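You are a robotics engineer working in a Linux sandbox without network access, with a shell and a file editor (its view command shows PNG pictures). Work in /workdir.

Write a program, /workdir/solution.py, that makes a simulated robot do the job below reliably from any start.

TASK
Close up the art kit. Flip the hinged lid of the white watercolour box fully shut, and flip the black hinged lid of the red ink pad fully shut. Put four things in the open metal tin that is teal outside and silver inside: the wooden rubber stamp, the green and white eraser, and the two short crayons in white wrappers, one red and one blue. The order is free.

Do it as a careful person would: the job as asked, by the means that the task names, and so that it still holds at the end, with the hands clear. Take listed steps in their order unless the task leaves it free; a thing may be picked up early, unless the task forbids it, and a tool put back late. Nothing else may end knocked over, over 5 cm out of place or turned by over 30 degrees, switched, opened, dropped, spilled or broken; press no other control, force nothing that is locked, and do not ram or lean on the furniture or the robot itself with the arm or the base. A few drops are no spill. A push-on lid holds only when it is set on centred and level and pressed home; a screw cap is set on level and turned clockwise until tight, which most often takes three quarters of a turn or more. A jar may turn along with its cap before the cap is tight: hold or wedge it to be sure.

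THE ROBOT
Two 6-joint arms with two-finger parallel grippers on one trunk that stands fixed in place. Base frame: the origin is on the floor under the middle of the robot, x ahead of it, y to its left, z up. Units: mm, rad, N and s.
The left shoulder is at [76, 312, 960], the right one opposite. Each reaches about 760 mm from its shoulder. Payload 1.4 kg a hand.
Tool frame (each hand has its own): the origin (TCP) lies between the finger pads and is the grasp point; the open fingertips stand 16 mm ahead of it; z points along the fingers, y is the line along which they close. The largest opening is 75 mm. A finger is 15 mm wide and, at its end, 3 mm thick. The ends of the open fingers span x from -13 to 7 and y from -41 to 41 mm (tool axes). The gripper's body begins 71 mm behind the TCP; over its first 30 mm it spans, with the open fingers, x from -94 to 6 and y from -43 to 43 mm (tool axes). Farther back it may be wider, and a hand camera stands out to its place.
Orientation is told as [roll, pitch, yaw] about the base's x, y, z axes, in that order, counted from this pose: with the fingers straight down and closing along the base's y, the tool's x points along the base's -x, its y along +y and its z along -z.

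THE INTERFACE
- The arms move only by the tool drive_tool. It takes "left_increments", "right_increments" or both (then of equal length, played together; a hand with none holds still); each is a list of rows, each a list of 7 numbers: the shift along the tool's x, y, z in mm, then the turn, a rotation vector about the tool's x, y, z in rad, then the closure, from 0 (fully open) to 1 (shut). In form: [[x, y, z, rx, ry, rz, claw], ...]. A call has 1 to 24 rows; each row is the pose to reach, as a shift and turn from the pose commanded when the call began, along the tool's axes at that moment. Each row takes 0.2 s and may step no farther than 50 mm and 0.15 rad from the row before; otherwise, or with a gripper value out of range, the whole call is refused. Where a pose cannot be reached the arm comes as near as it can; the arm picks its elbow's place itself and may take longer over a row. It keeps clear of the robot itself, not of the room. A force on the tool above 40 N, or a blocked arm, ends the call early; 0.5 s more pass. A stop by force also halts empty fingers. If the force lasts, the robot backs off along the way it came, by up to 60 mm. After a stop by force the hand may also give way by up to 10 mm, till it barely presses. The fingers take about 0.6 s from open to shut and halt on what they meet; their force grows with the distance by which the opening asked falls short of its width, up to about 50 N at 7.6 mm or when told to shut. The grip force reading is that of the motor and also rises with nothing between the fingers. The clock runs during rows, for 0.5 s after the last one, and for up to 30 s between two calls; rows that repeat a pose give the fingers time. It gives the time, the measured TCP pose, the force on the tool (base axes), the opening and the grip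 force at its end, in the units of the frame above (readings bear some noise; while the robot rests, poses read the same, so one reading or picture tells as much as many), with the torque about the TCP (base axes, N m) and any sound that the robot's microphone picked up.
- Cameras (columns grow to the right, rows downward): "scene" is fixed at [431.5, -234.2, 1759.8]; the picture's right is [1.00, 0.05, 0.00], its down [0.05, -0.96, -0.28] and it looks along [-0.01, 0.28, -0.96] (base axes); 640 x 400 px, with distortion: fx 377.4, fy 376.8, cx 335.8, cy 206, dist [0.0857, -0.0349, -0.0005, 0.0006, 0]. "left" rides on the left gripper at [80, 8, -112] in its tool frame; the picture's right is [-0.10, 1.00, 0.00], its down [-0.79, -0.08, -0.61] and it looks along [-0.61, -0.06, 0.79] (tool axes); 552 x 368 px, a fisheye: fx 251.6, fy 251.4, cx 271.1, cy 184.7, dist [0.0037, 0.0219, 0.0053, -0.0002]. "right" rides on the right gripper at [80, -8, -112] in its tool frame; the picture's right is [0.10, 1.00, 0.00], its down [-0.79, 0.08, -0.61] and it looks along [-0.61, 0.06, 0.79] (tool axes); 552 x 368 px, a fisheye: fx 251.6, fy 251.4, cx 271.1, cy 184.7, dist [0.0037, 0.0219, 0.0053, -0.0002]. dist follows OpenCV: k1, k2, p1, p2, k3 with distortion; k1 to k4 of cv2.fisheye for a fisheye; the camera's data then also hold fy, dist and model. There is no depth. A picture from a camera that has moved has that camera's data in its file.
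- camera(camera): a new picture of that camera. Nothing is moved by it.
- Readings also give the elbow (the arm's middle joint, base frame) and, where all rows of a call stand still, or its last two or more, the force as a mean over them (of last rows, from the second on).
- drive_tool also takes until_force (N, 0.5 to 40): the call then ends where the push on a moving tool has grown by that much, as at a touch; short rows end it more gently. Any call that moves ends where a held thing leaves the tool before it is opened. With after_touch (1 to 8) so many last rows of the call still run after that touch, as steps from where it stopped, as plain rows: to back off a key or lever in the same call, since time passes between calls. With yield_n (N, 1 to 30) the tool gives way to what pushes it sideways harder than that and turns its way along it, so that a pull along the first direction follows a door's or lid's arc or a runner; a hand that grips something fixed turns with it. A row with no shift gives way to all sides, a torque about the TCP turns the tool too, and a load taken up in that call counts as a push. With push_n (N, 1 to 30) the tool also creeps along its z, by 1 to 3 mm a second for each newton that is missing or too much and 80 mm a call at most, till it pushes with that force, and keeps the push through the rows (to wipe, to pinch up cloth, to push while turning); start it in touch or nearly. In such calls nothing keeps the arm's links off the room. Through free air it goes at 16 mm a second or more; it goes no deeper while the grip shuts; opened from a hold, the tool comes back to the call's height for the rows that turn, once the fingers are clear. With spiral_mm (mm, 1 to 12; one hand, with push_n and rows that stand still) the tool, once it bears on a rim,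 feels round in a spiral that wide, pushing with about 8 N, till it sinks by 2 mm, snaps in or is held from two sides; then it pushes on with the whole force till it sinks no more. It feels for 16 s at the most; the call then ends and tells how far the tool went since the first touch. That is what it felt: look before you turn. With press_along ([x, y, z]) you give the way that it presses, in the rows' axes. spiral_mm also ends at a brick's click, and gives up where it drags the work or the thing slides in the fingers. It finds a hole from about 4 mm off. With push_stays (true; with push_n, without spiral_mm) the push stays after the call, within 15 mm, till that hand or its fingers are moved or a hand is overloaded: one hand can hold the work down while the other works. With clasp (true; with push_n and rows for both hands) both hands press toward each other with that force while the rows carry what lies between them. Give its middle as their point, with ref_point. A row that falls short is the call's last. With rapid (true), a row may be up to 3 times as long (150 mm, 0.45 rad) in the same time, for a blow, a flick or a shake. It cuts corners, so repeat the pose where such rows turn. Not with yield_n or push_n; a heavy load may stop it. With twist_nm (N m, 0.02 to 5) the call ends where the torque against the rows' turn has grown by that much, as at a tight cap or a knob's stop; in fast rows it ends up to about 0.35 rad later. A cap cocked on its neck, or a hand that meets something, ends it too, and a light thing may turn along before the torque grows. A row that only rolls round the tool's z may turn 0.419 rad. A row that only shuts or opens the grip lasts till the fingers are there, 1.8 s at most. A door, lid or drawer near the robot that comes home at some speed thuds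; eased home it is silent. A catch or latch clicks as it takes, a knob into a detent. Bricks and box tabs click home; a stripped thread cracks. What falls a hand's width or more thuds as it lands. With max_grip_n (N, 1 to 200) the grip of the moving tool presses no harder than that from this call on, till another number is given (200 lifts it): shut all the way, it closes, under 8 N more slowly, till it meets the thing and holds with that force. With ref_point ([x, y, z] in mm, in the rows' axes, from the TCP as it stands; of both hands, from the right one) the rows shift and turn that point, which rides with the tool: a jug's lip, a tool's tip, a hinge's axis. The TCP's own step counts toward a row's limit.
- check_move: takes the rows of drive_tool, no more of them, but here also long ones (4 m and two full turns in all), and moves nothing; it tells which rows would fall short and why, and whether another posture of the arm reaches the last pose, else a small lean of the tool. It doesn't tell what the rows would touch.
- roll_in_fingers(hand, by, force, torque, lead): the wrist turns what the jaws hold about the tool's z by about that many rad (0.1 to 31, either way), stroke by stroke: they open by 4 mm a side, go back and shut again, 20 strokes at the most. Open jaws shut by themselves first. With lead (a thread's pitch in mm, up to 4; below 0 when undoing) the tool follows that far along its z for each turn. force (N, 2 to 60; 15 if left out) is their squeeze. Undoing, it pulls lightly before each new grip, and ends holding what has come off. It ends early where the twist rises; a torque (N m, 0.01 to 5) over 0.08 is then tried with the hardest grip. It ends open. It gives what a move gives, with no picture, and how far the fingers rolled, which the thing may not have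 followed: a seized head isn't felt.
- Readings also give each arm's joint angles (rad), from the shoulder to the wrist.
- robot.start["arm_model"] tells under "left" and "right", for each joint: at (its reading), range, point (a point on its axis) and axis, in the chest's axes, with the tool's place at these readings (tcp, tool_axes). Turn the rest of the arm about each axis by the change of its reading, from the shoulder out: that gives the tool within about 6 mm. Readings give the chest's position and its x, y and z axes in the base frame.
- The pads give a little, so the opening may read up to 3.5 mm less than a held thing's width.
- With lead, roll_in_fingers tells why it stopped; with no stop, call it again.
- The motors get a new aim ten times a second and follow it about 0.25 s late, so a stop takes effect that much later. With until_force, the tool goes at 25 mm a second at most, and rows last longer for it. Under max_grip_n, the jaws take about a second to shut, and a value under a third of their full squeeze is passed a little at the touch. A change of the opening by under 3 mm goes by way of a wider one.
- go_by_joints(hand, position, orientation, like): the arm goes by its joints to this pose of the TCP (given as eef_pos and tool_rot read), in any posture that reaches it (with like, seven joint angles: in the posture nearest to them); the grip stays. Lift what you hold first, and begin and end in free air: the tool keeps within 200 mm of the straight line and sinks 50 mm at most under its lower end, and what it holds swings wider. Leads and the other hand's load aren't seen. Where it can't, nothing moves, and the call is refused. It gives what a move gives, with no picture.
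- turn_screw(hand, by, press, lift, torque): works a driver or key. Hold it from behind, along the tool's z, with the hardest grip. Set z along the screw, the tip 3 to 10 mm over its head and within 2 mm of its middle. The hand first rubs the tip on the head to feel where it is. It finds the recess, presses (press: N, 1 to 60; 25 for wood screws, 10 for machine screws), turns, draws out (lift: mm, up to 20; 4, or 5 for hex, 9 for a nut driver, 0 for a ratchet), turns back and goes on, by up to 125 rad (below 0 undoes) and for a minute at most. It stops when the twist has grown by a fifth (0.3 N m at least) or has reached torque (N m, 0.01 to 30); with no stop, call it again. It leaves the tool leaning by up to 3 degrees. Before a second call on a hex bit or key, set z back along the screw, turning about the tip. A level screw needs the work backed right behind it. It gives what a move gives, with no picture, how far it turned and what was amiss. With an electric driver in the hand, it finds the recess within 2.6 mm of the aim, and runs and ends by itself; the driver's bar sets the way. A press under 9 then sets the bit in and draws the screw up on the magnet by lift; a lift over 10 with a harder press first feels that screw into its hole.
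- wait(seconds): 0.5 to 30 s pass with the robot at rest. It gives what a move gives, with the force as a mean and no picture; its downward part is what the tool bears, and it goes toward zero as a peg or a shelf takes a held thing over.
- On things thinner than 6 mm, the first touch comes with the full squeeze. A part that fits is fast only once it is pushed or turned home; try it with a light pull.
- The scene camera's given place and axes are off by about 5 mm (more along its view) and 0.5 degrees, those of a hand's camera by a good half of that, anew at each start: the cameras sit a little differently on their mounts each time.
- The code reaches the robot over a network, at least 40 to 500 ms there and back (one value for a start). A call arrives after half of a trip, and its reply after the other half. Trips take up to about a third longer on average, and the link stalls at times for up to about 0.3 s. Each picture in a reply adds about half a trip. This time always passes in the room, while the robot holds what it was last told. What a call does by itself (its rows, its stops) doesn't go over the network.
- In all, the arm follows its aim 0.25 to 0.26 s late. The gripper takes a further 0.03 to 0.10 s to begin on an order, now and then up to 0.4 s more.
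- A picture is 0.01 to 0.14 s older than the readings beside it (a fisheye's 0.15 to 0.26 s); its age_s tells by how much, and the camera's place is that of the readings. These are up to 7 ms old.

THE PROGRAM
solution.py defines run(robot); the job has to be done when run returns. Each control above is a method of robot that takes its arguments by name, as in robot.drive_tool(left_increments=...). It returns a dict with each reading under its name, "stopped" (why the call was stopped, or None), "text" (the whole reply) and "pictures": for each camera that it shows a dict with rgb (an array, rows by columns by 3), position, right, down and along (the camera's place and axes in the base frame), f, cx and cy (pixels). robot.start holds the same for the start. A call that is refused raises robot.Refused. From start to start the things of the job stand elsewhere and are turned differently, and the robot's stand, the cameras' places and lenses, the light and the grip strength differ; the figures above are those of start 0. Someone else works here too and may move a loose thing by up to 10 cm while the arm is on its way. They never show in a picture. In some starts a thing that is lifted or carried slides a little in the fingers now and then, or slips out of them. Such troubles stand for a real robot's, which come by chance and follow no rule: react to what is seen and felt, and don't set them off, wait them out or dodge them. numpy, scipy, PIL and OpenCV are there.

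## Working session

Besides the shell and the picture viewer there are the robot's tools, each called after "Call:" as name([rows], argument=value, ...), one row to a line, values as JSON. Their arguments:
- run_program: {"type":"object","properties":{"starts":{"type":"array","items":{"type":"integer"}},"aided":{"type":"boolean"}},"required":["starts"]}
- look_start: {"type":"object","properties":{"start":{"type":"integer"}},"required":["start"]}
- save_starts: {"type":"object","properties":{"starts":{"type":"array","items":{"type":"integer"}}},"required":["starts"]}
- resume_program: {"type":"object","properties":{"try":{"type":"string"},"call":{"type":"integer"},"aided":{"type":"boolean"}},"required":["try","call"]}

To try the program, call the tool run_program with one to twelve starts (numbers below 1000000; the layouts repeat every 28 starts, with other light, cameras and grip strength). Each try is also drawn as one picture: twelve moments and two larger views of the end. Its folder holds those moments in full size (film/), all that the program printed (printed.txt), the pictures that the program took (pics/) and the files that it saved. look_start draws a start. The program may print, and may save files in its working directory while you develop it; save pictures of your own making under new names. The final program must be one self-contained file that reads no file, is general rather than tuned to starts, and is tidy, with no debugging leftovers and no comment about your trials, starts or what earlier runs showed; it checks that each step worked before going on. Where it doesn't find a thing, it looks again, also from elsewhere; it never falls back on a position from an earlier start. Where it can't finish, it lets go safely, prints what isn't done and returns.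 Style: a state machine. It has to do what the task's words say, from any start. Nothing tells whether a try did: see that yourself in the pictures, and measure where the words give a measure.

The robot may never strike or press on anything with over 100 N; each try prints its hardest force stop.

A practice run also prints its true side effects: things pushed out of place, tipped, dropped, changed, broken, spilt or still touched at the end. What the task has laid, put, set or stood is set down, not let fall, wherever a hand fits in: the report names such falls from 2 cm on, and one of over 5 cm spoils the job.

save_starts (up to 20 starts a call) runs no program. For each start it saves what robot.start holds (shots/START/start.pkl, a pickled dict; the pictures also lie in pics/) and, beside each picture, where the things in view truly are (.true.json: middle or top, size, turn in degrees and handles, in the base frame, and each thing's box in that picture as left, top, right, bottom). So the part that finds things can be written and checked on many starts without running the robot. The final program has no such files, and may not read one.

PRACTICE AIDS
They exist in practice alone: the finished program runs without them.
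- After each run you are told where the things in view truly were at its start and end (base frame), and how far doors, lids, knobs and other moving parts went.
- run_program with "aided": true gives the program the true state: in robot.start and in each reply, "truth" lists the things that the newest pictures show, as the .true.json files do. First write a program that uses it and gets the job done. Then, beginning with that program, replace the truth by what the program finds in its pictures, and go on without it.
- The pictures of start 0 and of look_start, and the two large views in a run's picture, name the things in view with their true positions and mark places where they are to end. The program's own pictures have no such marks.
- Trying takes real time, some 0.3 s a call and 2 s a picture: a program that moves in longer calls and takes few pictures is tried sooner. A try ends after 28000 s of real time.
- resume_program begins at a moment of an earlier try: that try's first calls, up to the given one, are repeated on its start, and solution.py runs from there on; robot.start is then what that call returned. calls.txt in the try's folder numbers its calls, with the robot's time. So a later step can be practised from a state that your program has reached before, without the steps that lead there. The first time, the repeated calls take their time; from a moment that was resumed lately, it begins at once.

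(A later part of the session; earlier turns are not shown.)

View /workdir/dev/m1.png

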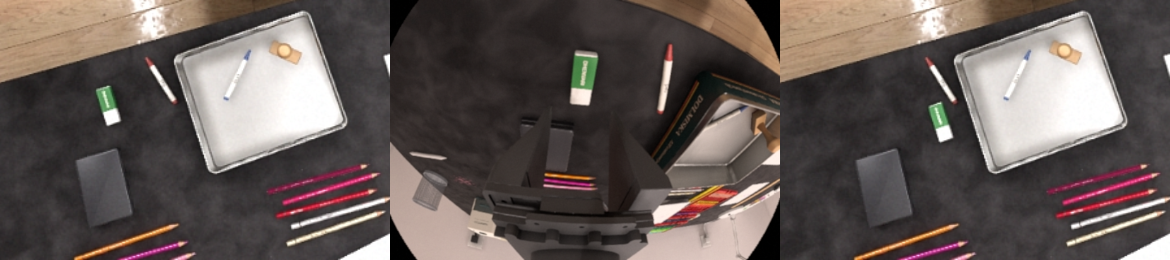

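Call:
run_program(starts=[1012,1013,1014,1015,1016,1017,1018,1019])

```text
start 1012: the program ran to its end; ended at 299 s after 143 calls; force stops 0; side effects: none; picture: runs/037_start1012/film.png
truly, at the start (base frame, mm): paint box lid middle [529.0, 220.0, 792.0], turned to 95.0 degrees (shut 0.0, open 180.0); ink pad lid middle [530.0, -308.0, 793.0], turned to 100.1 degrees (shut 0.0, open 180.0); rubber stamp middle [360.0, 140.0, 784.0], turned -94.0 degrees; tin top [470.0, -22.0, 754.0], turned -175.0 degrees; eraser middle [367.0, -380.0, 756.0], turned 28.0 degrees; crayon middle [357.0, 244.0, 754.0], turned -167.0 degrees; crayon middle [475.0, -221.0, 754.0], turned 100.0 degrees; pencil tin middle [470.0, -22.0, 778.0], turned -175.0 degrees; box of watercolours middle [486.0, 220.0, 756.0], turned -90.0 degrees; ink pad middle [530.0, -356.0, 756.0], turned 0.0 degrees; mulberry pencil middle [616.0, -22.0, 754.0], turned -91.0 degrees; fuchsia pencil middle [636.0, -6.0, 754.0], turned -89.0 degrees; carmine pencil middle [657.0, -20.0, 754.0], turned -92.0 degrees; tangerine pencil middle [626.0, -346.0, 754.0], turned -88.0 degrees; white pencil middle [677.0, 0.0, 754.0], turned -90.0 degrees
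truly, at the end (base frame, mm): paint box lid middle [486.0, 220.0, 764.0], turned to -0.0 degrees (shut 0.0, open 180.0); ink pad lid middle [531.0, -358.0, 764.0], turned to -0.0 degrees (shut 0.0, open 180.0); rubber stamp middle [405.0, 16.0, 788.0], turned -109.0 degrees; tin top [470.0, -22.0, 754.0], turned -175.0 degrees; eraser middle [474.0, -36.0, 760.0], turned 28.0 degrees; crayon middle [406.0, -56.0, 758.0], turned 140.0 degrees; crayon middle [517.0, -65.0, 758.0], turned -152.0 degrees; ink pad middle [531.0, -358.0, 756.0], turned 1.0 degrees
truly, parts that move: paint box lid turns from 0 (shut) to 180 (open) degrees: 95 at the start, -0 to 95 on the way, -0 at the end; ink pad lid turns from 0 (shut) to 180 (open) degrees: 100.1 at the start, -0 to 100.1 on the way, -0 at the end; swatch book cover turns from 0 (shut) to 185 (open) degrees: -0 at the start, -0 to -0 on the way, -0 at the end
red crayon: the fingers shut to 0 mm
Both lids are shut and all four things are in the tin.

start 1013: the program ran to its end; ended at 247 s after 135 calls; force stops 0; side effects: none; picture: runs/037_start1013/film.png
truly, at the start (base frame, mm): paint box lid middle [629.0, 270.0, 792.0], turned to 95.0 degrees (shut 0.0, open 180.0); ink pad lid middle [630.0, -258.0, 793.0], turned to 100.1 degrees (shut 0.0, open 180.0); rubber stamp middle [476.0, 193.0, 784.0], turned -29.0 degrees; tin top [587.0, 16.0, 754.0], turned -96.0 degrees; eraser middle [627.0, -199.0, 756.0], turned 124.0 degrees; crayon middle [495.0, 463.0, 754.0], turned -92.0 degrees; crayon middle [452.0, -258.0, 754.0], turned 47.0 degrees; box of watercolours middle [586.0, 270.0, 756.0], turned -90.0 degrees; pencil tin middle [587.0, 16.0, 778.0], turned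 -96.0 degrees
truly, at the end (base frame, mm): paint box lid middle [588.0, 270.0, 764.0], turned to -0.0 degrees (shut 0.0, open 180.0); ink pad lid middle [631.0, -309.0, 764.0], turned to -0.0 degrees (shut 0.0, open 180.0); rubber stamp middle [547.0, 78.0, 788.0], turned -53.0 degrees; tin top [587.0, 16.0, 754.0], turned -96.0 degrees; eraser middle [596.0, -29.0, 760.0], turned 128.0 degrees; crayon middle [540.0, 11.0, 758.0], turned 106.0 degrees; crayon middle [520.0, -36.0, 758.0], turned 84.0 degrees
truly, parts that move: paint box lid turns from 0 (shut) to 180 (open) degrees: 95 at the start, -0 to 95 on the way, -0 at the end; ink pad lid turns from 0 (shut) to 180 (open) degrees: 100.1 at the start, -0 to 100.1 on the way, -0 at the end; swatch book cover turns from 0 (shut) to 185 (open) degrees: -0 at the start, -0 to -0 on the way, -0 at the end
Both lids are shut and all four things are in the tin.

start 1014: the program ran to its end; ended at 263 s after 147 calls; force stops 0; side effects: none; picture: runs/037_start1014/film.png
truly, at the start (base frame, mm): paint box lid middle [529.0, 320.0, 792.0], turned to 95.0 degrees (shut 0.0, open 180.0); ink pad lid middle [530.0, -208.0, 793.0], turned to 100.1 degrees (shut 0.0, open 180.0); rubber stamp middle [335.0, 294.0, 784.0], turned 91.0 degrees; tin top [447.0, 79.0, 754.0], turned 87.0 degrees; eraser middle [518.0, -112.0, 756.0], turned 156.0 degrees; crayon middle [358.0, 391.0, 754.0], turned -168.0 degrees; crayon middle [344.0, -188.0, 754.0], turned 82.0 degrees; pencil tin middle [447.0, 79.0, 778.0], turned 87.0 degrees; ink pad middle [530.0, -256.0, 756.0], turned 0.0 degrees; box of watercolours middle [486.0, 320.0, 756.0], turned -90.0 degrees; mulberry pencil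 middle [616.0, 78.0, 754.0], turned -91.0 degrees
truly, at the end (base frame, mm): paint box lid middle [488.0, 320.0, 764.0], turned to -0.0 degrees (shut 0.0, open 180.0); ink pad lid middle [534.0, -258.0, 764.0], turned to -0.0 degrees (shut 0.0, open 180.0); rubber stamp middle [394.0, 141.0, 788.0], turned 87.0 degrees; tin top [447.0, 79.0, 754.0], turned 87.0 degrees; eraser middle [474.0, 17.0, 760.0], turned -137.0 degrees; crayon middle [395.0, 66.0, 758.0], turned 131.0 degrees; crayon middle [459.0, 76.0, 758.0], turned -3.0 degrees; box of watercolours middle [488.0, 320.0, 756.0], turned -90.0 degrees
truly, parts that move: paint box lid turns from 0 (shut) to 180 (open) degrees: 95 at the start, -0 to 95 on the way, -0 at the end; ink pad lid turns from 0 (shut) to 180 (open) degrees: 100.1 at the start, -0 to 100.1 on the way, -0 at the end; swatch book cover turns from 0 (shut) to 185 (open) degrees: -0 at the start, -0 to -0 on the way, -0 at the end
blue crayon: the fingers shut to 0 mm
Both lids are shut and all four things are in the tin.

start 1015: the program ran to its end; ended at 297 s after 135 calls; force stops 0; side effects: none; picture: runs/037_start1015/film.png
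truly, at the start (base frame, mm): paint box lid middle [579.0, 220.0, 792.0], turned to 95.0 degrees (shut 0.0, open 180.0); ink pad lid middle [580.0, -308.0, 793.0], turned to 100.1 degrees (shut 0.0, open 180.0); rubber stamp middle [468.0, 115.0, 784.0], turned 69.0 degrees; tin top [485.0, -120.0, 754.0], turned -6.0 degrees; eraser middle [411.0, -258.0, 756.0], turned -4.0 degrees; crayon middle [472.0, 244.0, 754.0], turned 100.0 degrees; crayon middle [408.0, -393.0, 754.0], turned -80.0 degrees; pencil tin middle [485.0, -120.0, 778.0], turned -6.0 degrees; ink pad middle [580.0, -356.0, 756.0], turned 0.0 degrees; box of watercolours middle [536.0, 220.0, 756.0], turned -90.0 degrees; tangerine pencil middle [676.0, -346.0, 754.0], turned -88.0 degrees
truly, at the end (base frame, mm): paint box lid middle [539.0, 220.0, 764.0], turned to -0.0 degrees (shut 0.0, open 180.0); ink pad lid middle [581.0, -360.0, 764.0], turned to -0.0 degrees (shut 0.0, open 180.0); rubber stamp middle [433.0, -74.0, 788.0], turned 38.0 degrees; tin top [485.0, -123.0, 754.0], turned -6.0 degrees; eraser middle [486.0, -104.0, 760.0], turned -7.0 degrees; crayon middle [428.0, -147.0, 758.0], turned 174.0 degrees; crayon middle [508.0, -165.0, 758.0], turned 17.0 degrees
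truly, parts that move: paint box lid turns from 0 (shut) to 180 (open) degrees: 95 at the start, -0 to 95 on the way, -0 at the end; ink pad lid turns from 0 (shut) to 180 (open) degrees: 100.1 at the start, -0 to 100.1 on the way, -0 at the end; swatch book cover turns from 0 (shut) to 185 (open) degrees: -0 at the start, -0 to -0 on the way, -0 at the end
Both lids are shut and all four things are in the tin.

start 1016: the program ran to its end; ended at 240 s after 126 calls; force stops 0; side effects: none; picture: runs/037_start1016/film.png
truly, at the start (base frame, mm): paint box lid middle [629.0, 270.0, 792.0], turned to 95.0 degrees (shut 0.0, open 180.0); ink pad lid middle [630.0, -258.0, 793.0], turned to 100.1 degrees (shut 0.0, open 180.0); rubber stamp middle [440.0, 199.0, 784.0], turned -131.0 degrees; tin top [562.0, 18.0, 754.0], turned -11.0 degrees; eraser middle [566.0, -152.0, 756.0], turned 11.0 degrees; crayon middle [500.0, 369.0, 754.0], turned 40.0 degrees; crayon middle [485.0, -217.0, 754.0], turned -28.0 degrees; pencil tin middle [562.0, 18.0, 778.0], turned -11.0 degrees; ink pad middle [630.0, -306.0, 756.0], turned 0.0 degrees; box of watercolours middle [586.0, 270.0, 756.0], turned -90.0 degrees
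truly, at the end (base frame, mm): paint box lid middle [588.0, 270.0, 764.0], turned to -0.0 degrees (shut 0.0, open 180.0); ink pad lid middle [631.0, -310.0, 764.0], turned to -0.0 degrees (shut 0.0, open 180.0); rubber stamp middle [500.0, 77.0, 788.0], turned -124.0 degrees; tin top [562.0, 18.0, 754.0], turned -11.0 degrees; eraser middle [556.0, 5.0, 760.0], turned 34.0 degrees; crayon middle [494.0, -3.0, 758.0], turned -57.0 degrees; crayon middle [604.0, -17.0, 758.0], turned 57.0 degrees
truly, parts that move: paint box lid turns from 0 (shut) to 180 (open) degrees: 95 at the start, -0 to 95 on the way, -0 at the end; ink pad lid turns from 0 (shut) to 180 (open) degrees: 100.1 at the start, -0 to 100.1 on the way, -0 at the end; swatch book cover turns from 0 (shut) to 185 (open) degrees: -0 at the start, -0 to -0 on the way, -0 at the end
Both lids are shut and all four things are in the tin.

start 1017: the program ran to its end; ended at 276 s after 131 calls; force stops 0; side effects: none; picture: runs/037_start1017/film.png
truly, at the start (base frame, mm): paint box lid middle [629.0, 270.0, 792.0], turned to 95.0 degrees (shut 0.0, open 180.0); ink pad lid middle [630.0, -258.0, 793.0], turned to 100.1 degrees (shut 0.0, open 180.0); rubber stamp middle [441.0, 328.0, 784.0], turned -116.0 degrees; tin top [562.0, 14.0, 754.0], turned 172.0 degrees; eraser middle [532.0, -209.0, 756.0], turned -180.0 degrees; crayon middle [486.0, 440.0, 754.0], turned 106.0 degrees; crayon middle [512.0, -320.0, 754.0], turned 113.0 degrees; pencil tin middle [562.0, 14.0, 778.0], turned 172.0 degrees; ink pad middle [630.0, -306.0, 756.0], turned 0.0 degrees; box of watercolours middle [586.0, 270.0, 756.0], turned -90.0 degrees
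truly, at the end (base frame, mm): paint box lid middle [588.0, 270.0, 764.0], turned to -0.0 degrees (shut 0.0, open 180.0); ink pad lid middle [631.0, -309.0, 764.0], turned to -0.0 degrees (shut 0.0, open 180.0); rubber stamp middle [494.0, 70.0, 788.0], turned -120.0 degrees; tin top [562.0, 14.0, 754.0], turned 172.0 degrees; eraser middle [546.0, 13.0, 760.0], turned -120.0 degrees; crayon middle [509.0, -25.0, 758.0], turned -30.0 degrees; crayon middle [603.0, -12.0, 758.0], turned -120.0 degrees
truly, parts that move: paint box lid turns from 0 (shut) to 180 (open) degrees: 95 at the start, -0 to 95 on the way, -0 at the end; ink pad lid turns from 0 (shut) to 180 (open) degrees: 100.1 at the start, -0 to 100.1 on the way, -0 at the end; swatch book cover turns from 0 (shut) to 185 (open) degrees: -0 at the start, -0 to -0 on the way, -0 at the end
Both lids are shut and all four things are in the tin.

start 1018: the program ran to its end; ended at 271 s after 144 calls; force stops 0; side effects: none; picture: runs/037_start1018/film.png
truly, at the start (base frame, mm): paint box lid middle [579.0, 320.0, 792.0], turned to 95.0 degrees (shut 0.0, open 180.0); ink pad lid middle [580.0, -208.0, 793.0], turned to 100.1 degrees (shut 0.0, open 180.0); rubber stamp middle [533.0, 204.0, 784.0], turned 171.0 degrees; tin top [510.0, 34.0, 754.0], turned -176.0 degrees; eraser middle [513.0, -160.0, 756.0], turned -46.0 degrees; crayon middle [420.0, 332.0, 754.0], turned -78.0 degrees; crayon middle [482.0, -101.0, 754.0], turned -175.0 degrees; pencil tin middle [510.0, 34.0, 778.0], turned -176.0 degrees; ink pad middle [580.0, -256.0, 756.0], turned 0.0 degrees; box of watercolours middle [536.0, 320.0, 756.0], turned -90.0 degrees; tangerine pencil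 middle [676.0, -246.0, 754.0], turned -88.0 degrees; mulberry pencil middle [666.0, 78.0, 754.0], turned -91.0 degrees
truly, at the end (base frame, mm): paint box lid middle [536.0, 320.0, 764.0], turned to -0.0 degrees (shut 0.0, open 180.0); ink pad lid middle [582.0, -259.0, 764.0], turned to -0.0 degrees (shut 0.0, open 180.0); rubber stamp middle [447.0, 76.0, 788.0], turned 117.0 degrees; tin top [510.0, 34.0, 754.0], turned -176.0 degrees; eraser middle [512.0, 16.0, 760.0], turned 27.0 degrees; crayon middle [448.0, 0.0, 758.0], turned -41.0 degrees; crayon middle [514.0, 84.0, 758.0], turned 139.0 degrees; box of watercolours middle [536.0, 320.0, 756.0], turned -90.0 degrees
truly, parts that move: paint box lid turns from 0 (shut) to 180 (open) degrees: 95 at the start, -0 to 95 on the way, -0 at the end; ink pad lid turns from 0 (shut) to 180 (open) degrees: 100.1 at the start, -0 to 100.1 on the way, -0 at the end; swatch book cover turns from 0 (shut) to 185 (open) degrees: -0 at the start, -0 to -0 on the way, -0 at the end
blue crayon: the fingers shut to 0 mm
Both lids are shut and all four things are in the tin.

start 1019: the program ran to its end; ended at 265 s after 147 calls; force stops 0; side effects: none; picture: runs/037_start1019/film.png
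truly, at the start (base frame, mm): paint box lid middle [579.0, 220.0, 792.0], turned to 95.0 degrees (shut 0.0, open 180.0); ink pad lid middle [580.0, -308.0, 793.0], turned to 100.1 degrees (shut 0.0, open 180.0); rubber stamp middle [457.0, 183.0, 784.0], turned -51.0 degrees; tin top [507.0, -62.0, 754.0], turned -94.0 degrees; eraser middle [431.0, -263.0, 756.0], turned -53.0 degrees; crayon middle [402.0, 279.0, 754.0], turned -122.0 degrees; crayon middle [425.0, -347.0, 754.0], turned -178.0 degrees; pencil tin middle [507.0, -62.0, 778.0], turned -94.0 degrees; ink pad middle [580.0, -356.0, 756.0], turned 0.0 degrees; box of watercolours middle [536.0, 220.0, 756.0], turned -90.0 degrees; tangerine pencil middle [676.0, -346.0, 754.0], turned -88.0 degrees; mulberry pencil middle [666.0, -22.0, 754.0], turned -91.0 degrees
truly, at the end (base frame, mm): paint box lid middle [536.0, 220.0, 764.0], turned to -0.0 degrees (shut 0.0, open 180.0); ink pad lid middle [582.0, -358.0, 764.0], turned to -0.0 degrees (shut 0.0, open 180.0); rubber stamp middle [468.0, -2.0, 788.0], turned -70.0 degrees; tin top [507.0, -62.0, 754.0], turned -94.0 degrees; eraser middle [460.0, -104.0, 760.0], turned 20.0 degrees; crayon middle [535.0, -3.0, 758.0], turned 154.0 degrees; crayon middle [518.0, -125.0, 758.0], turned -138.0 degrees
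truly, parts that move: paint box lid turns from 0 (shut) to 180 (open) degrees: 95 at the start, -0 to 95 on the way, -0 at the end; ink pad lid turns from 0 (shut) to 180 (open) degrees: 100.1 at the start, -0 to 100.1 on the way, -0 at the end; swatch book cover turns from 0 (shut) to 185 (open) degrees: -0 at the start, -0 to -0 on the way, -0 at the end
blue crayon: the fingers shut to 0 mm
Both lids are shut and all four things are in the tin.
```

```bash
cd /workdir && cat > dev/eg.py <<'E'
# eg.py runs... : scene pictures before and after a grip that shut on nothing, and the last hand look
import sys,glob,os,json,cv2,numpy as np
rows=[]
for run in sys.argv[1:]:
    P=sorted(glob.glob(f'runs/{run}/pics/*.png'))[3:];cam=[p[:-4].split('_')[-1] for p in P];num=[int(os.path.basename(p)[:3]) for p in P]
    S=[i for i,c in enumerate(cam) if c=='scene']
    for a,b in zip(S,S[1:]):
        if b-a>=3 and num[b-1]-num[b-2]<=4 and num[b]-num[b-1]>5:
            A,B=cv2.imread(P[a]),cv2.imread(P[b]);d=cv2.blur(np.abs(A.astype(float)-B).mean(2),(7,7))
            ys,xs=np.nonzero(d>0.55*d.max());u=int(np.clip(np.median(xs),100,540));v=int(np.clip(np.median(ys),66,334))
            cut=lambda I:cv2.resize(I[v-66:v+66,u-100:u+100],(330,220))
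            r=np.hstack([cut(A),cv2.resize(cv2.imread(P[b-1]),(330,220)),cut(B)]);cv2.putText(r,run[-4:],(4,16),0,.6,(0,255,0),2);rows.append(r)
cv2.imwrite('dev/m1.png',np.vstack(rows));print(len(rows))
E
python3 dev/eg.py 037_start1012 037_start1014 037_start1018 037_start1019
```

```text
4
```

View /workdir/dev/m1.png

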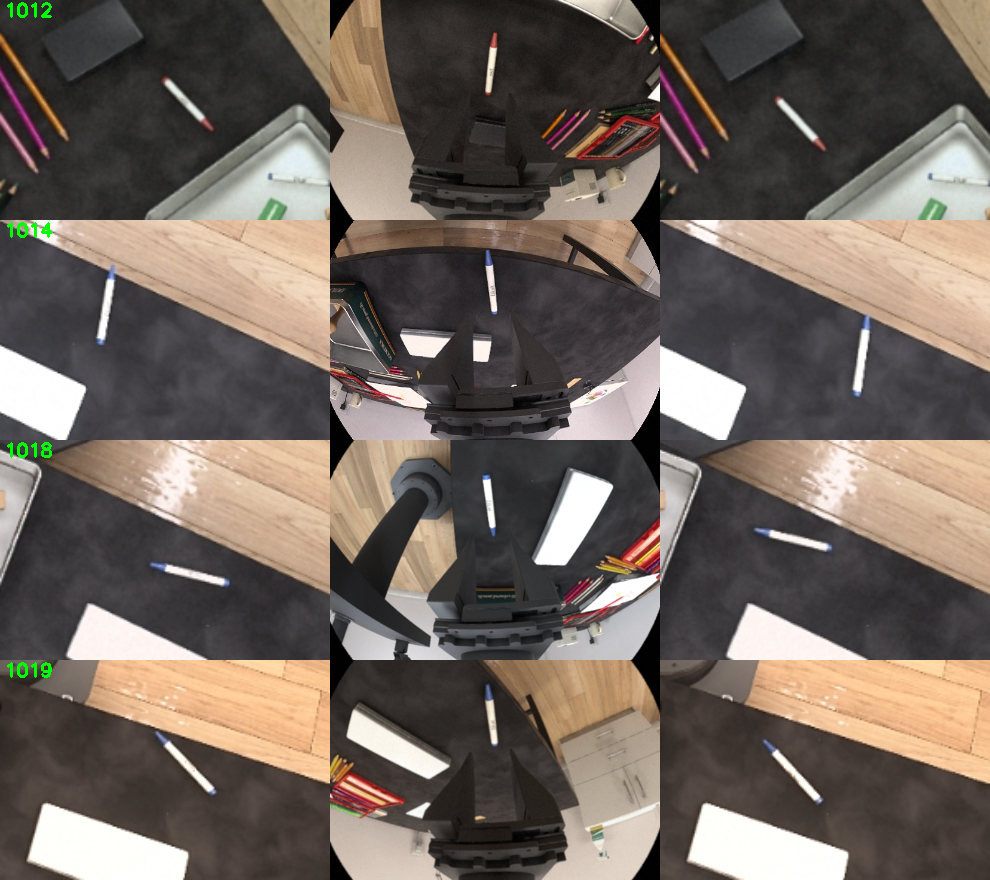

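Call:
run_program(starts=[1020,1021,1022,1023,1024,1025,1026,1027])

```text
start 1020: the program ran to its end; ended at 244 s after 138 calls; force stops 0; side effects: none; picture: runs/038_start1020/film.png
truly, at the start (base frame, mm): paint box lid middle [579.0, 220.0, 792.0], turned to 95.0 degrees (shut 0.0, open 180.0); ink pad lid middle [580.0, -308.0, 793.0], turned to 100.1 degrees (shut 0.0, open 180.0); rubber stamp middle [413.0, 109.0, 784.0], turned 66.0 degrees; tin top [520.0, -50.0, 754.0], turned -90.0 degrees; eraser middle [456.0, -218.0, 756.0], turned -106.0 degrees; crayon middle [461.0, 379.0, 754.0], turned -104.0 degrees; crayon middle [419.0, -372.0, 754.0], turned 99.0 degrees; pencil tin middle [520.0, -50.0, 778.0], turned -90.0 degrees; box of watercolours middle [536.0, 220.0, 756.0], turned -90.0 degrees; ink pad middle [580.0, -356.0, 756.0], turned 0.0 degrees
truly, at the end (base frame, mm): paint box lid middle [536.0, 220.0, 764.0], turned to -0.0 degrees (shut 0.0, open 180.0); ink pad lid middle [582.0, -359.0, 764.0], turned to -0.0 degrees (shut 0.0, open 180.0); rubber stamp middle [476.0, 8.0, 788.0], turned 89.0 degrees; tin top [520.0, -50.0, 754.0], turned -90.0 degrees; eraser middle [474.0, -110.0, 760.0], turned -180.0 degrees; crayon middle [554.0, 8.0, 758.0], turned 158.0 degrees; crayon middle [500.0, -63.0, 758.0], turned 158.0 degrees
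truly, parts that move: paint box lid turns from 0 (shut) to 180 (open) degrees: 95 at the start, -0 to 95 on the way, -0 at the end; ink pad lid turns from 0 (shut) to 180 (open) degrees: 100.1 at the start, -0 to 100.1 on the way, -0 at the end; swatch book cover turns from 0 (shut) to 185 (open) degrees: -0 at the start, -0 to -0 on the way, -0 at the end
Both lids are shut and all four things are in the tin.

start 1021: the program ran to its end; ended at 264 s after 127 calls; force stops 0; side effects: none; picture: runs/038_start1021/film.png
truly, at the start (base frame, mm): paint box lid middle [579.0, 270.0, 792.0], turned to 95.0 degrees (shut 0.0, open 180.0); ink pad lid middle [580.0, -258.0, 793.0], turned to 100.1 degrees (shut 0.0, open 180.0); rubber stamp middle [473.0, 151.0, 784.0], turned 157.0 degrees; tin top [467.0, -13.0, 754.0], turned -83.0 degrees; eraser middle [475.0, -310.0, 756.0], turned 144.0 degrees; crayon middle [417.0, 322.0, 754.0], turned 39.0 degrees; crayon middle [514.0, -221.0, 754.0], turned 165.0 degrees; pencil tin middle [467.0, -13.0, 778.0], turned -83.0 degrees; box of watercolours middle [536.0, 270.0, 756.0], turned -90.0 degrees; ink pad middle [580.0, -306.0, 756.0], turned 0.0 degrees; mulberry pencil middle [666.0, 28.0, 754.0], turned -91.0 degrees
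truly, at the end (base frame, mm): paint box lid middle [536.0, 270.0, 764.0], turned to -0.0 degrees (shut 0.0, open 180.0); ink pad lid middle [584.0, -311.0, 764.0], turned to -0.0 degrees (shut 0.0, open 180.0); rubber stamp middle [419.0, 39.0, 788.0], turned 118.0 degrees; tin top [467.0, -13.0, 754.0], turned -83.0 degrees; eraser middle [427.0, -65.0, 760.0], turned -150.0 degrees; crayon middle [490.0, 46.0, 758.0], turned -16.0 degrees; crayon middle [482.0, -74.0, 758.0], turned -150.0 degrees
truly, parts that move: paint box lid turns from 0 (shut) to 180 (open) degrees: 95 at the start, -0 to 95 on the way, -0 at the end; ink pad lid turns from 0 (shut) to 180 (open) degrees: 100.1 at the start, -0 to 100.1 on the way, -0 at the end; swatch book cover turns from 0 (shut) to 185 (open) degrees: -0 at the start, -0 to -0 on the way, -0 at the end
Both lids are shut and all four things are in the tin.

start 1022: the program ran to its end; ended at 274 s after 135 calls; force stops 0; side effects: none; picture: runs/038_start1022/film.png
truly, at the start (base frame, mm): paint box lid middle [579.0, 270.0, 792.0], turned to 95.0 degrees (shut 0.0, open 180.0); ink pad lid middle [580.0, -258.0, 793.0], turned to 100.1 degrees (shut 0.0, open 180.0); rubber stamp middle [401.0, 296.0, 784.0], turned 159.0 degrees; tin top [487.0, 26.0, 754.0], turned -64.0 degrees; eraser middle [463.0, -165.0, 756.0], turned -16.0 degrees; crayon middle [438.0, 437.0, 754.0], turned -127.0 degrees; crayon middle [465.0, -288.0, 754.0], turned 36.0 degrees; pencil tin middle [487.0, 26.0, 778.0], turned -64.0 degrees; box of watercolours middle [536.0, 270.0, 756.0], turned -90.0 degrees
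truly, at the end (base frame, mm): paint box lid middle [536.0, 270.0, 764.0], turned to -0.0 degrees (shut 0.0, open 180.0); ink pad lid middle [580.0, -308.0, 764.0], turned to -0.0 degrees (shut 0.0, open 180.0); rubber stamp middle [420.0, 62.0, 788.0], turned 116.0 degrees; tin top [487.0, 26.0, 754.0], turned -64.0 degrees; eraser middle [467.0, 0.0, 760.0], turned -41.0 degrees; crayon middle [483.0, 95.0, 758.0], turned 162.0 degrees; crayon middle [521.0, -22.0, 758.0], turned 49.0 degrees
truly, parts that move: paint box lid turns from 0 (shut) to 180 (open) degrees: 95 at the start, -0 to 95 on the way, -0 at the end; ink pad lid turns from 0 (shut) to 180 (open) degrees: 100.1 at the start, -0 to 100.1 on the way, -0 at the end; swatch book cover turns from 0 (shut) to 185 (open) degrees: -0 at the start, -0 to -0 on the way, -0 at the end
blue crayon: not where it was thought to be
Both lids are shut and all four things are in the tin.

start 1023: the program ran to its end; ended at 314 s after 152 calls; force stops 0; side effects: none; picture: runs/038_start1023/film.png
truly, at the start (base frame, mm): paint box lid middle [629.0, 270.0, 792.0], turned to 95.0 degrees (shut 0.0, open 180.0); ink pad lid middle [630.0, -258.0, 793.0], turned to 100.1 degrees (shut 0.0, open 180.0); rubber stamp middle [454.0, 230.0, 784.0], turned 122.0 degrees; tin top [570.0, 0.0, 754.0], turned -90.0 degrees; eraser middle [487.0, -298.0, 756.0], turned 14.0 degrees; crayon middle [535.0, 446.0, 754.0], turned 91.0 degrees; crayon middle [448.0, -112.0, 754.0], turned 97.0 degrees; pencil tin middle [570.0, 0.0, 778.0], turned -90.0 degrees; ink pad middle [630.0, -306.0, 756.0], turned 0.0 degrees; box of watercolours middle [586.0, 270.0, 756.0], turned -90.0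 degrees
truly, at the end (base frame, mm): paint box lid middle [587.0, 270.0, 764.0], turned to -0.0 degrees (shut 0.0, open 180.0); ink pad lid middle [631.0, -310.0, 764.0], turned to -0.0 degrees (shut 0.0, open 180.0); rubber stamp middle [527.0, 60.0, 788.0], turned 92.0 degrees; tin top [570.0, 0.0, 754.0], turned -90.0 degrees; eraser middle [585.0, -29.0, 760.0], turned 1.0 degrees; crayon middle [522.0, -29.0, 758.0], turned -67.0 degrees; crayon middle [601.0, -73.0, 758.0], turned -22.0 degrees
truly, parts that move: paint box lid turns from 0 (shut) to 180 (open) degrees: 95 at the start, -0 to 95 on the way, -0 at the end; ink pad lid turns from 0 (shut) to 180 (open) degrees: 100.1 at the start, -0 to 100.1 on the way, -0 at the end; swatch book cover turns from 0 (shut) to 185 (open) degrees: -0 at the start, -0 to -0 on the way, -0 at the end
red crayon: the fingers shut to 0 mm
Both lids are shut and all four things are in the tin.

start 1024: the program ran to its end; ended at 287 s after 140 calls; force stops 0; side effects: none; picture: runs/038_start1024/film.png
truly, at the start (base frame, mm): paint box lid middle [529.0, 270.0, 792.0], turned to 95.0 degrees (shut 0.0, open 180.0); ink pad lid middle [530.0, -258.0, 793.0], turned to 100.1 degrees (shut 0.0, open 180.0); rubber stamp middle [346.0, 208.0, 784.0], turned -87.0 degrees; tin top [470.0, 0.0, 754.0], turned -90.0 degrees; eraser middle [538.0, -190.0, 756.0], turned 74.0 degrees; crayon middle [345.0, 409.0, 754.0], turned 70.0 degrees; crayon middle [347.0, -132.0, 754.0], turned 83.0 degrees; pencil tin middle [470.0, 0.0, 778.0], turned -90.0 degrees; ink pad middle [530.0, -306.0, 756.0], turned 0.0 degrees; box of watercolours middle [486.0, 270.0, 756.0], turned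 -90.0 degrees; mulberry pencil middle [616.0, 28.0, 754.0], turned -91.0 degrees; tangerine pencil middle [626.0, -296.0, 754.0], turned -88.0 degrees; fuchsia pencil middle [637.0, 44.0, 754.0], turned -89.0 degrees; magenta pencil middle [652.0, -288.0, 754.0], turned -91.0 degrees; carmine pencil middle [657.0, 30.0, 754.0], turned -92.0 degrees; rose pink pencil middle [678.0, -280.0, 754.0], turned -87.0 degrees
truly, at the end (base frame, mm): paint box lid middle [488.0, 270.0, 764.0], turned to -0.0 degrees (shut 0.0, open 180.0); ink pad lid middle [531.0, -310.0, 764.0], turned to -0.0 degrees (shut 0.0, open 180.0); rubber stamp middle [410.0, 57.0, 788.0], turned -90.0 degrees; tin top [470.0, 0.0, 754.0], turned -90.0 degrees; eraser middle [503.0, -62.0, 760.0], turned 44.0 degrees; crayon middle [422.0, -30.0, 758.0], turned -46.0 degrees; crayon middle [488.0, -4.0, 758.0], turned 22.0 degrees; box of watercolours middle [488.0, 270.0, 756.0], turned -90.0 degrees
truly, parts that move: paint box lid turns from 0 (shut) to 180 (open) degrees: 95 at the start, -0 to 95 on the way, -0 at the end; ink pad lid turns from 0 (shut) to 180 (open) degrees: 100.1 at the start, -0 to 100.1 on the way, -0 at the end; swatch book cover turns from 0 (shut) to 185 (open) degrees: -0 at the start, -0 to -0 on the way, -0 at the end
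Both lids are shut and all four things are in the tin.

start 1025: the program ran to its end; ended at 292 s after 132 calls; force stops 0; side effects: none; picture: runs/038_start1025/film.png
truly, at the start (base frame, mm): paint box lid middle [579.0, 270.0, 792.0], turned to 95.0 degrees (shut 0.0, open 180.0); ink pad lid middle [580.0, -258.0, 793.0], turned to 100.1 degrees (shut 0.0, open 180.0); rubber stamp middle [417.0, 204.0, 784.0], turned -43.0 degrees; tin top [520.0, 0.0, 754.0], turned -90.0 degrees; eraser middle [400.0, -207.0, 756.0], turned 57.0 degrees; crayon middle [408.0, 454.0, 754.0], turned -61.0 degrees; crayon middle [384.0, -66.0, 754.0], turned -81.0 degrees; pencil tin middle [520.0, 0.0, 778.0], turned -90.0 degrees; ink pad middle [580.0, -306.0, 756.0], turned 0.0 degrees; box of watercolours middle [536.0, 270.0, 756.0], turned -90.0 degrees
truly, at the end (base frame, mm): paint box lid middle [538.0, 270.0, 764.0], turned to -0.0 degrees (shut 0.0, open 180.0); ink pad lid middle [582.0, -310.0, 764.0], turned to -0.0 degrees (shut 0.0, open 180.0); rubber stamp middle [474.0, 61.0, 788.0], turned -68.0 degrees; tin top [522.0, 2.0, 754.0], turned -90.0 degrees; eraser middle [551.0, 4.0, 760.0], turned 1.0 degrees; crayon middle [488.0, -14.0, 758.0], turned -44.0 degrees; crayon middle [491.0, -71.0, 758.0], turned 0.0 degrees
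truly, parts that move: paint box lid turns from 0 (shut) to 180 (open) degrees: 95 at the start, -0 to 95 on the way, -0 at the end; ink pad lid turns from 0 (shut) to 180 (open) degrees: 100.1 at the start, -0 to 100.1 on the way, -0 at the end; swatch book cover turns from 0 (shut) to 185 (open) degrees: -0 at the start, -0 to -0 on the way, -0 at the end
Both lids are shut and all four things are in the tin.

start 1026: the program ran to its end; ended at 259 s after 135 calls; force stops 0; side effects: none; picture: runs/038_start1026/film.png
truly, at the start (base frame, mm): paint box lid middle [579.0, 320.0, 792.0], turned to 95.0 degrees (shut 0.0, open 180.0); ink pad lid middle [580.0, -208.0, 793.0], turned to 100.1 degrees (shut 0.0, open 180.0); rubber stamp middle [406.0, 233.0, 784.0], turned 164.0 degrees; tin top [499.0, 76.0, 754.0], turned 4.0 degrees; eraser middle [523.0, -153.0, 756.0], turned -36.0 degrees; crayon middle [446.0, 328.0, 754.0], turned 138.0 degrees; crayon middle [398.0, -130.0, 754.0], turned -51.0 degrees; pencil tin middle [499.0, 76.0, 778.0], turned 4.0 degrees; ink pad middle [580.0, -256.0, 756.0], turned 0.0 degrees; box of watercolours middle [536.0, 320.0, 756.0], turned -90.0 degrees
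truly, at the end (base frame, mm): paint box lid middle [537.0, 320.0, 764.0], turned to -0.0 degrees (shut 0.0, open 180.0); ink pad lid middle [582.0, -258.0, 764.0], turned to -0.0 degrees (shut 0.0, open 180.0); rubber stamp middle [437.0, 117.0, 788.0], turned 117.0 degrees; tin top [499.0, 76.0, 754.0], turned 4.0 degrees; eraser middle [500.0, 61.0, 760.0], turned 49.0 degrees; crayon middle [435.0, 45.0, 758.0], turned 138.0 degrees; crayon middle [530.0, 32.0, 758.0], turned 27.0 degrees; box of watercolours middle [537.0, 320.0, 756.0], turned -90.0 degrees
truly, parts that move: paint box lid turns from 0 (shut) to 180 (open) degrees: 95 at the start, -0 to 95 on the way, -0 at the end; ink pad lid turns from 0 (shut) to 180 (open) degrees: 100.1 at the start, -0 to 100.1 on the way, -0 at the end; swatch book cover turns from 0 (shut) to 185 (open) degrees: -0 at the start, -0 to -0 on the way, -0 at the end
Both lids are shut and all four things are in the tin.

start 1027: the program ran to its end; ended at 784 s after 340 calls; force stops 0; side effects: crayon on the floor; picture: runs/038_start1027/film.png
truly, at the start (base frame, mm): paint box lid middle [579.0, 220.0, 792.0], turned to 95.0 degrees (shut 0.0, open 180.0); ink pad lid middle [580.0, -308.0, 793.0], turned to 100.1 degrees (shut 0.0, open 180.0); rubber stamp middle [413.0, 203.0, 784.0], turned -169.0 degrees; tin top [514.0, -41.0, 754.0], turned 168.0 degrees; eraser middle [588.0, -242.0, 756.0], turned 34.0 degrees; crayon middle [464.0, 319.0, 754.0], turned 78.0 degrees; crayon middle [456.0, -382.0, 754.0], turned -131.0 degrees; pencil tin middle [514.0, -41.0, 778.0], turned 168.0 degrees; ink pad middle [580.0, -356.0, 756.0], turned 0.0 degrees; box of watercolours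 middle [536.0, 220.0, 756.0], turned -90.0 degrees; mulberry pencil middle [666.0, -22.0, 754.0], turned -91.0 degrees
truly, at the end (base frame, mm): paint box lid middle [536.0, 220.0, 764.0], turned to -0.0 degrees (shut 0.0, open 180.0); ink pad lid middle [581.0, -358.0, 764.0], turned to -0.0 degrees (shut 0.0, open 180.0); rubber stamp middle [464.0, 15.0, 788.0], turned 169.0 degrees; tin top [514.0, -41.0, 754.0], turned 168.0 degrees; eraser middle [448.0, -74.0, 760.0], turned 77.0 degrees; crayon middle [-340.0, 974.0, 4.0], turned 136.0 degrees; crayon middle [516.0, -90.0, 758.0], turned -148.0 degrees
truly, parts that move: paint box lid turns from 0 (shut) to 180 (open) degrees: 95 at the start, -0 to 95 on the way, -0 at the end; ink pad lid turns from 0 (shut) to 180 (open) degrees: 100.1 at the start, -0 to 100.1 on the way, -0 at the end; binder clip's jaw turns from 0 (shut) to 40 (open) degrees: -0 at the start, -0 to -0 on the way, -0 at the end; swatch book cover turns from 0 (shut) to 185 (open) degrees: -0 at the start, -0 to -0 on the way, -0 at the end
blue crayon: the fingers shut to 0 mm
blue crayon: not seen
blue crayon: not seen
blue crayon: not seen
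blue crayon: not seen
blue crayon: not seen
Not done: the blue crayon is not in the tin
```

```bash
cd /workdir; R=runs/038_start1027; ls $R/pics | grep png | head -20 | tr '\n' ' '; echo; sed -n 38,58p $R/calls.txt | cut -c1-170; ls $R/film; python3 - <<'E'
import cv2,numpy as np,glob,os
P=sorted(glob.glob('runs/038_start1027/pics/*.png'))[3:]
S=[i for i,p in enumerate(P) if 'scene' in p];a,b=S[2],S[3]
print(P[a:b+1])
ims=[cv2.resize(cv2.imread(p),(600,400)) for p in (P[a],P[b],P[b-2],P[b-1])]
cv2.imwrite('dev/m1.png',np.vstack([np.hstack(ims[:2]),np.hstack(ims[2:])]))
E
```

```text
000_left.png 000_right.png 000_scene.png 004_scene.png 007_left.png 009_left.png 018_left.png 031_left.png 033_scene.png 036_left.png 047_left.png 051_scene.png 054_left.png 056_left.png 066_scene.png 069_left.png 072_left.png 074_left.png 077_left.png 079_left.png 
38 77.3 s drive_tool
39 80.5 s drive_tool
40 80.6 s camera
41 86.7 s drive_tool
42 86.8 s camera
43 89.6 s drive_tool
44 89.7 s camera
45 91.7 s drive_tool
46 93.2 s drive_tool
47 94.6 s drive_tool
48 97.2 s drive_tool
49 99.0 s drive_tool
50 102.6 s drive_tool
51 102.7 s camera
52 108.4 s drive_tool
53 108.5 s camera
54 115.7 s drive_tool
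55 115.7 s camera
56 121.5 s drive_tool
57 121.6 s camera
58 126.6 s drive_tool
00_0s.png
01_36s.png
02_71s.png
03_108s.png
04_164s.png
05_230s.png
06_289s.png
07_404s.png
08_524s.png
09_628s.png
10_711s.png
11_784s.png
['runs/038_start1027/pics/051_scene.png', 'runs/038_start1027/pics/054_left.png', 'runs/038_start1027/pics/056_left.png', 'runs/038_start1027/pics/066_scene.png']
```

View /workdir/dev/m1.png

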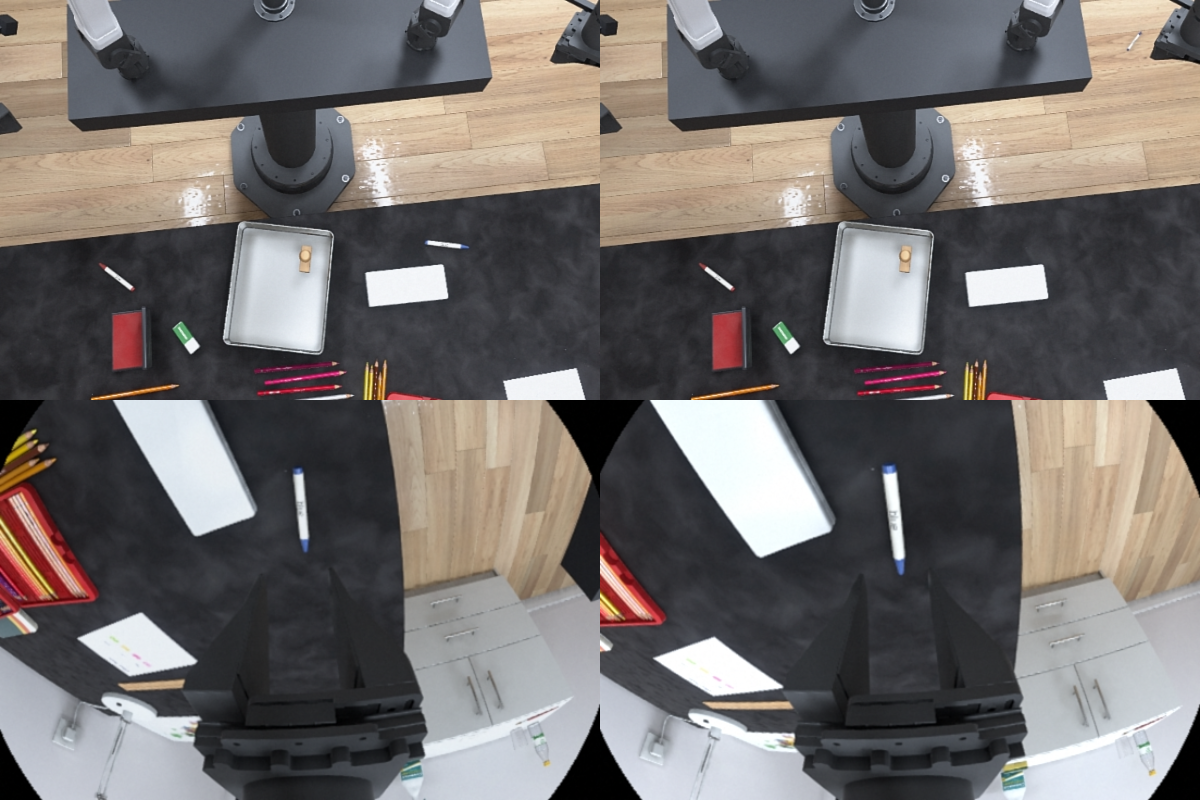

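```bash
cd /workdir; ls; ls -d */ | head -30; D=$(ls -d */*1027* 2>/dev/null | head -3); echo $D; for d in $D; do ls $d; cat $d/calls.txt | sed -n 35,60p; cat $d/printed.txt; done
```

```text
build.sh
dev
pics
runs
shots
solution.py
src
start0
dev/
pics/
runs/
shots/
src/
start0/
runs/038_start1027
calls.txt
film
film.png
pics
printed.txt
solution.py
35 73.7 s drive_tool
36 74.9 s drive_tool
37 75.0 s camera
38 77.3 s drive_tool
39 80.5 s drive_tool
40 80.6 s camera
41 86.7 s drive_tool
42 86.8 s camera
43 89.6 s drive_tool
44 89.7 s camera
45 91.7 s drive_tool
46 93.2 s drive_tool
47 94.6 s drive_tool
48 97.2 s drive_tool
49 99.0 s drive_tool
50 102.6 s drive_tool
51 102.7 s camera
52 108.4 s drive_tool
53 108.5 s camera
54 115.7 s drive_tool
55 115.7 s camera
56 121.5 s drive_tool
57 121.6 s camera
58 126.6 s drive_tool
59 126.7 s camera
60 130.6 s drive_tool
blue crayon: the fingers shut to 0 mm
blue crayon: not seen
blue crayon: not seen
blue crayon: not seen
blue crayon: not seen
blue crayon: not seen
Not done: the blue crayon is not in the tin
```

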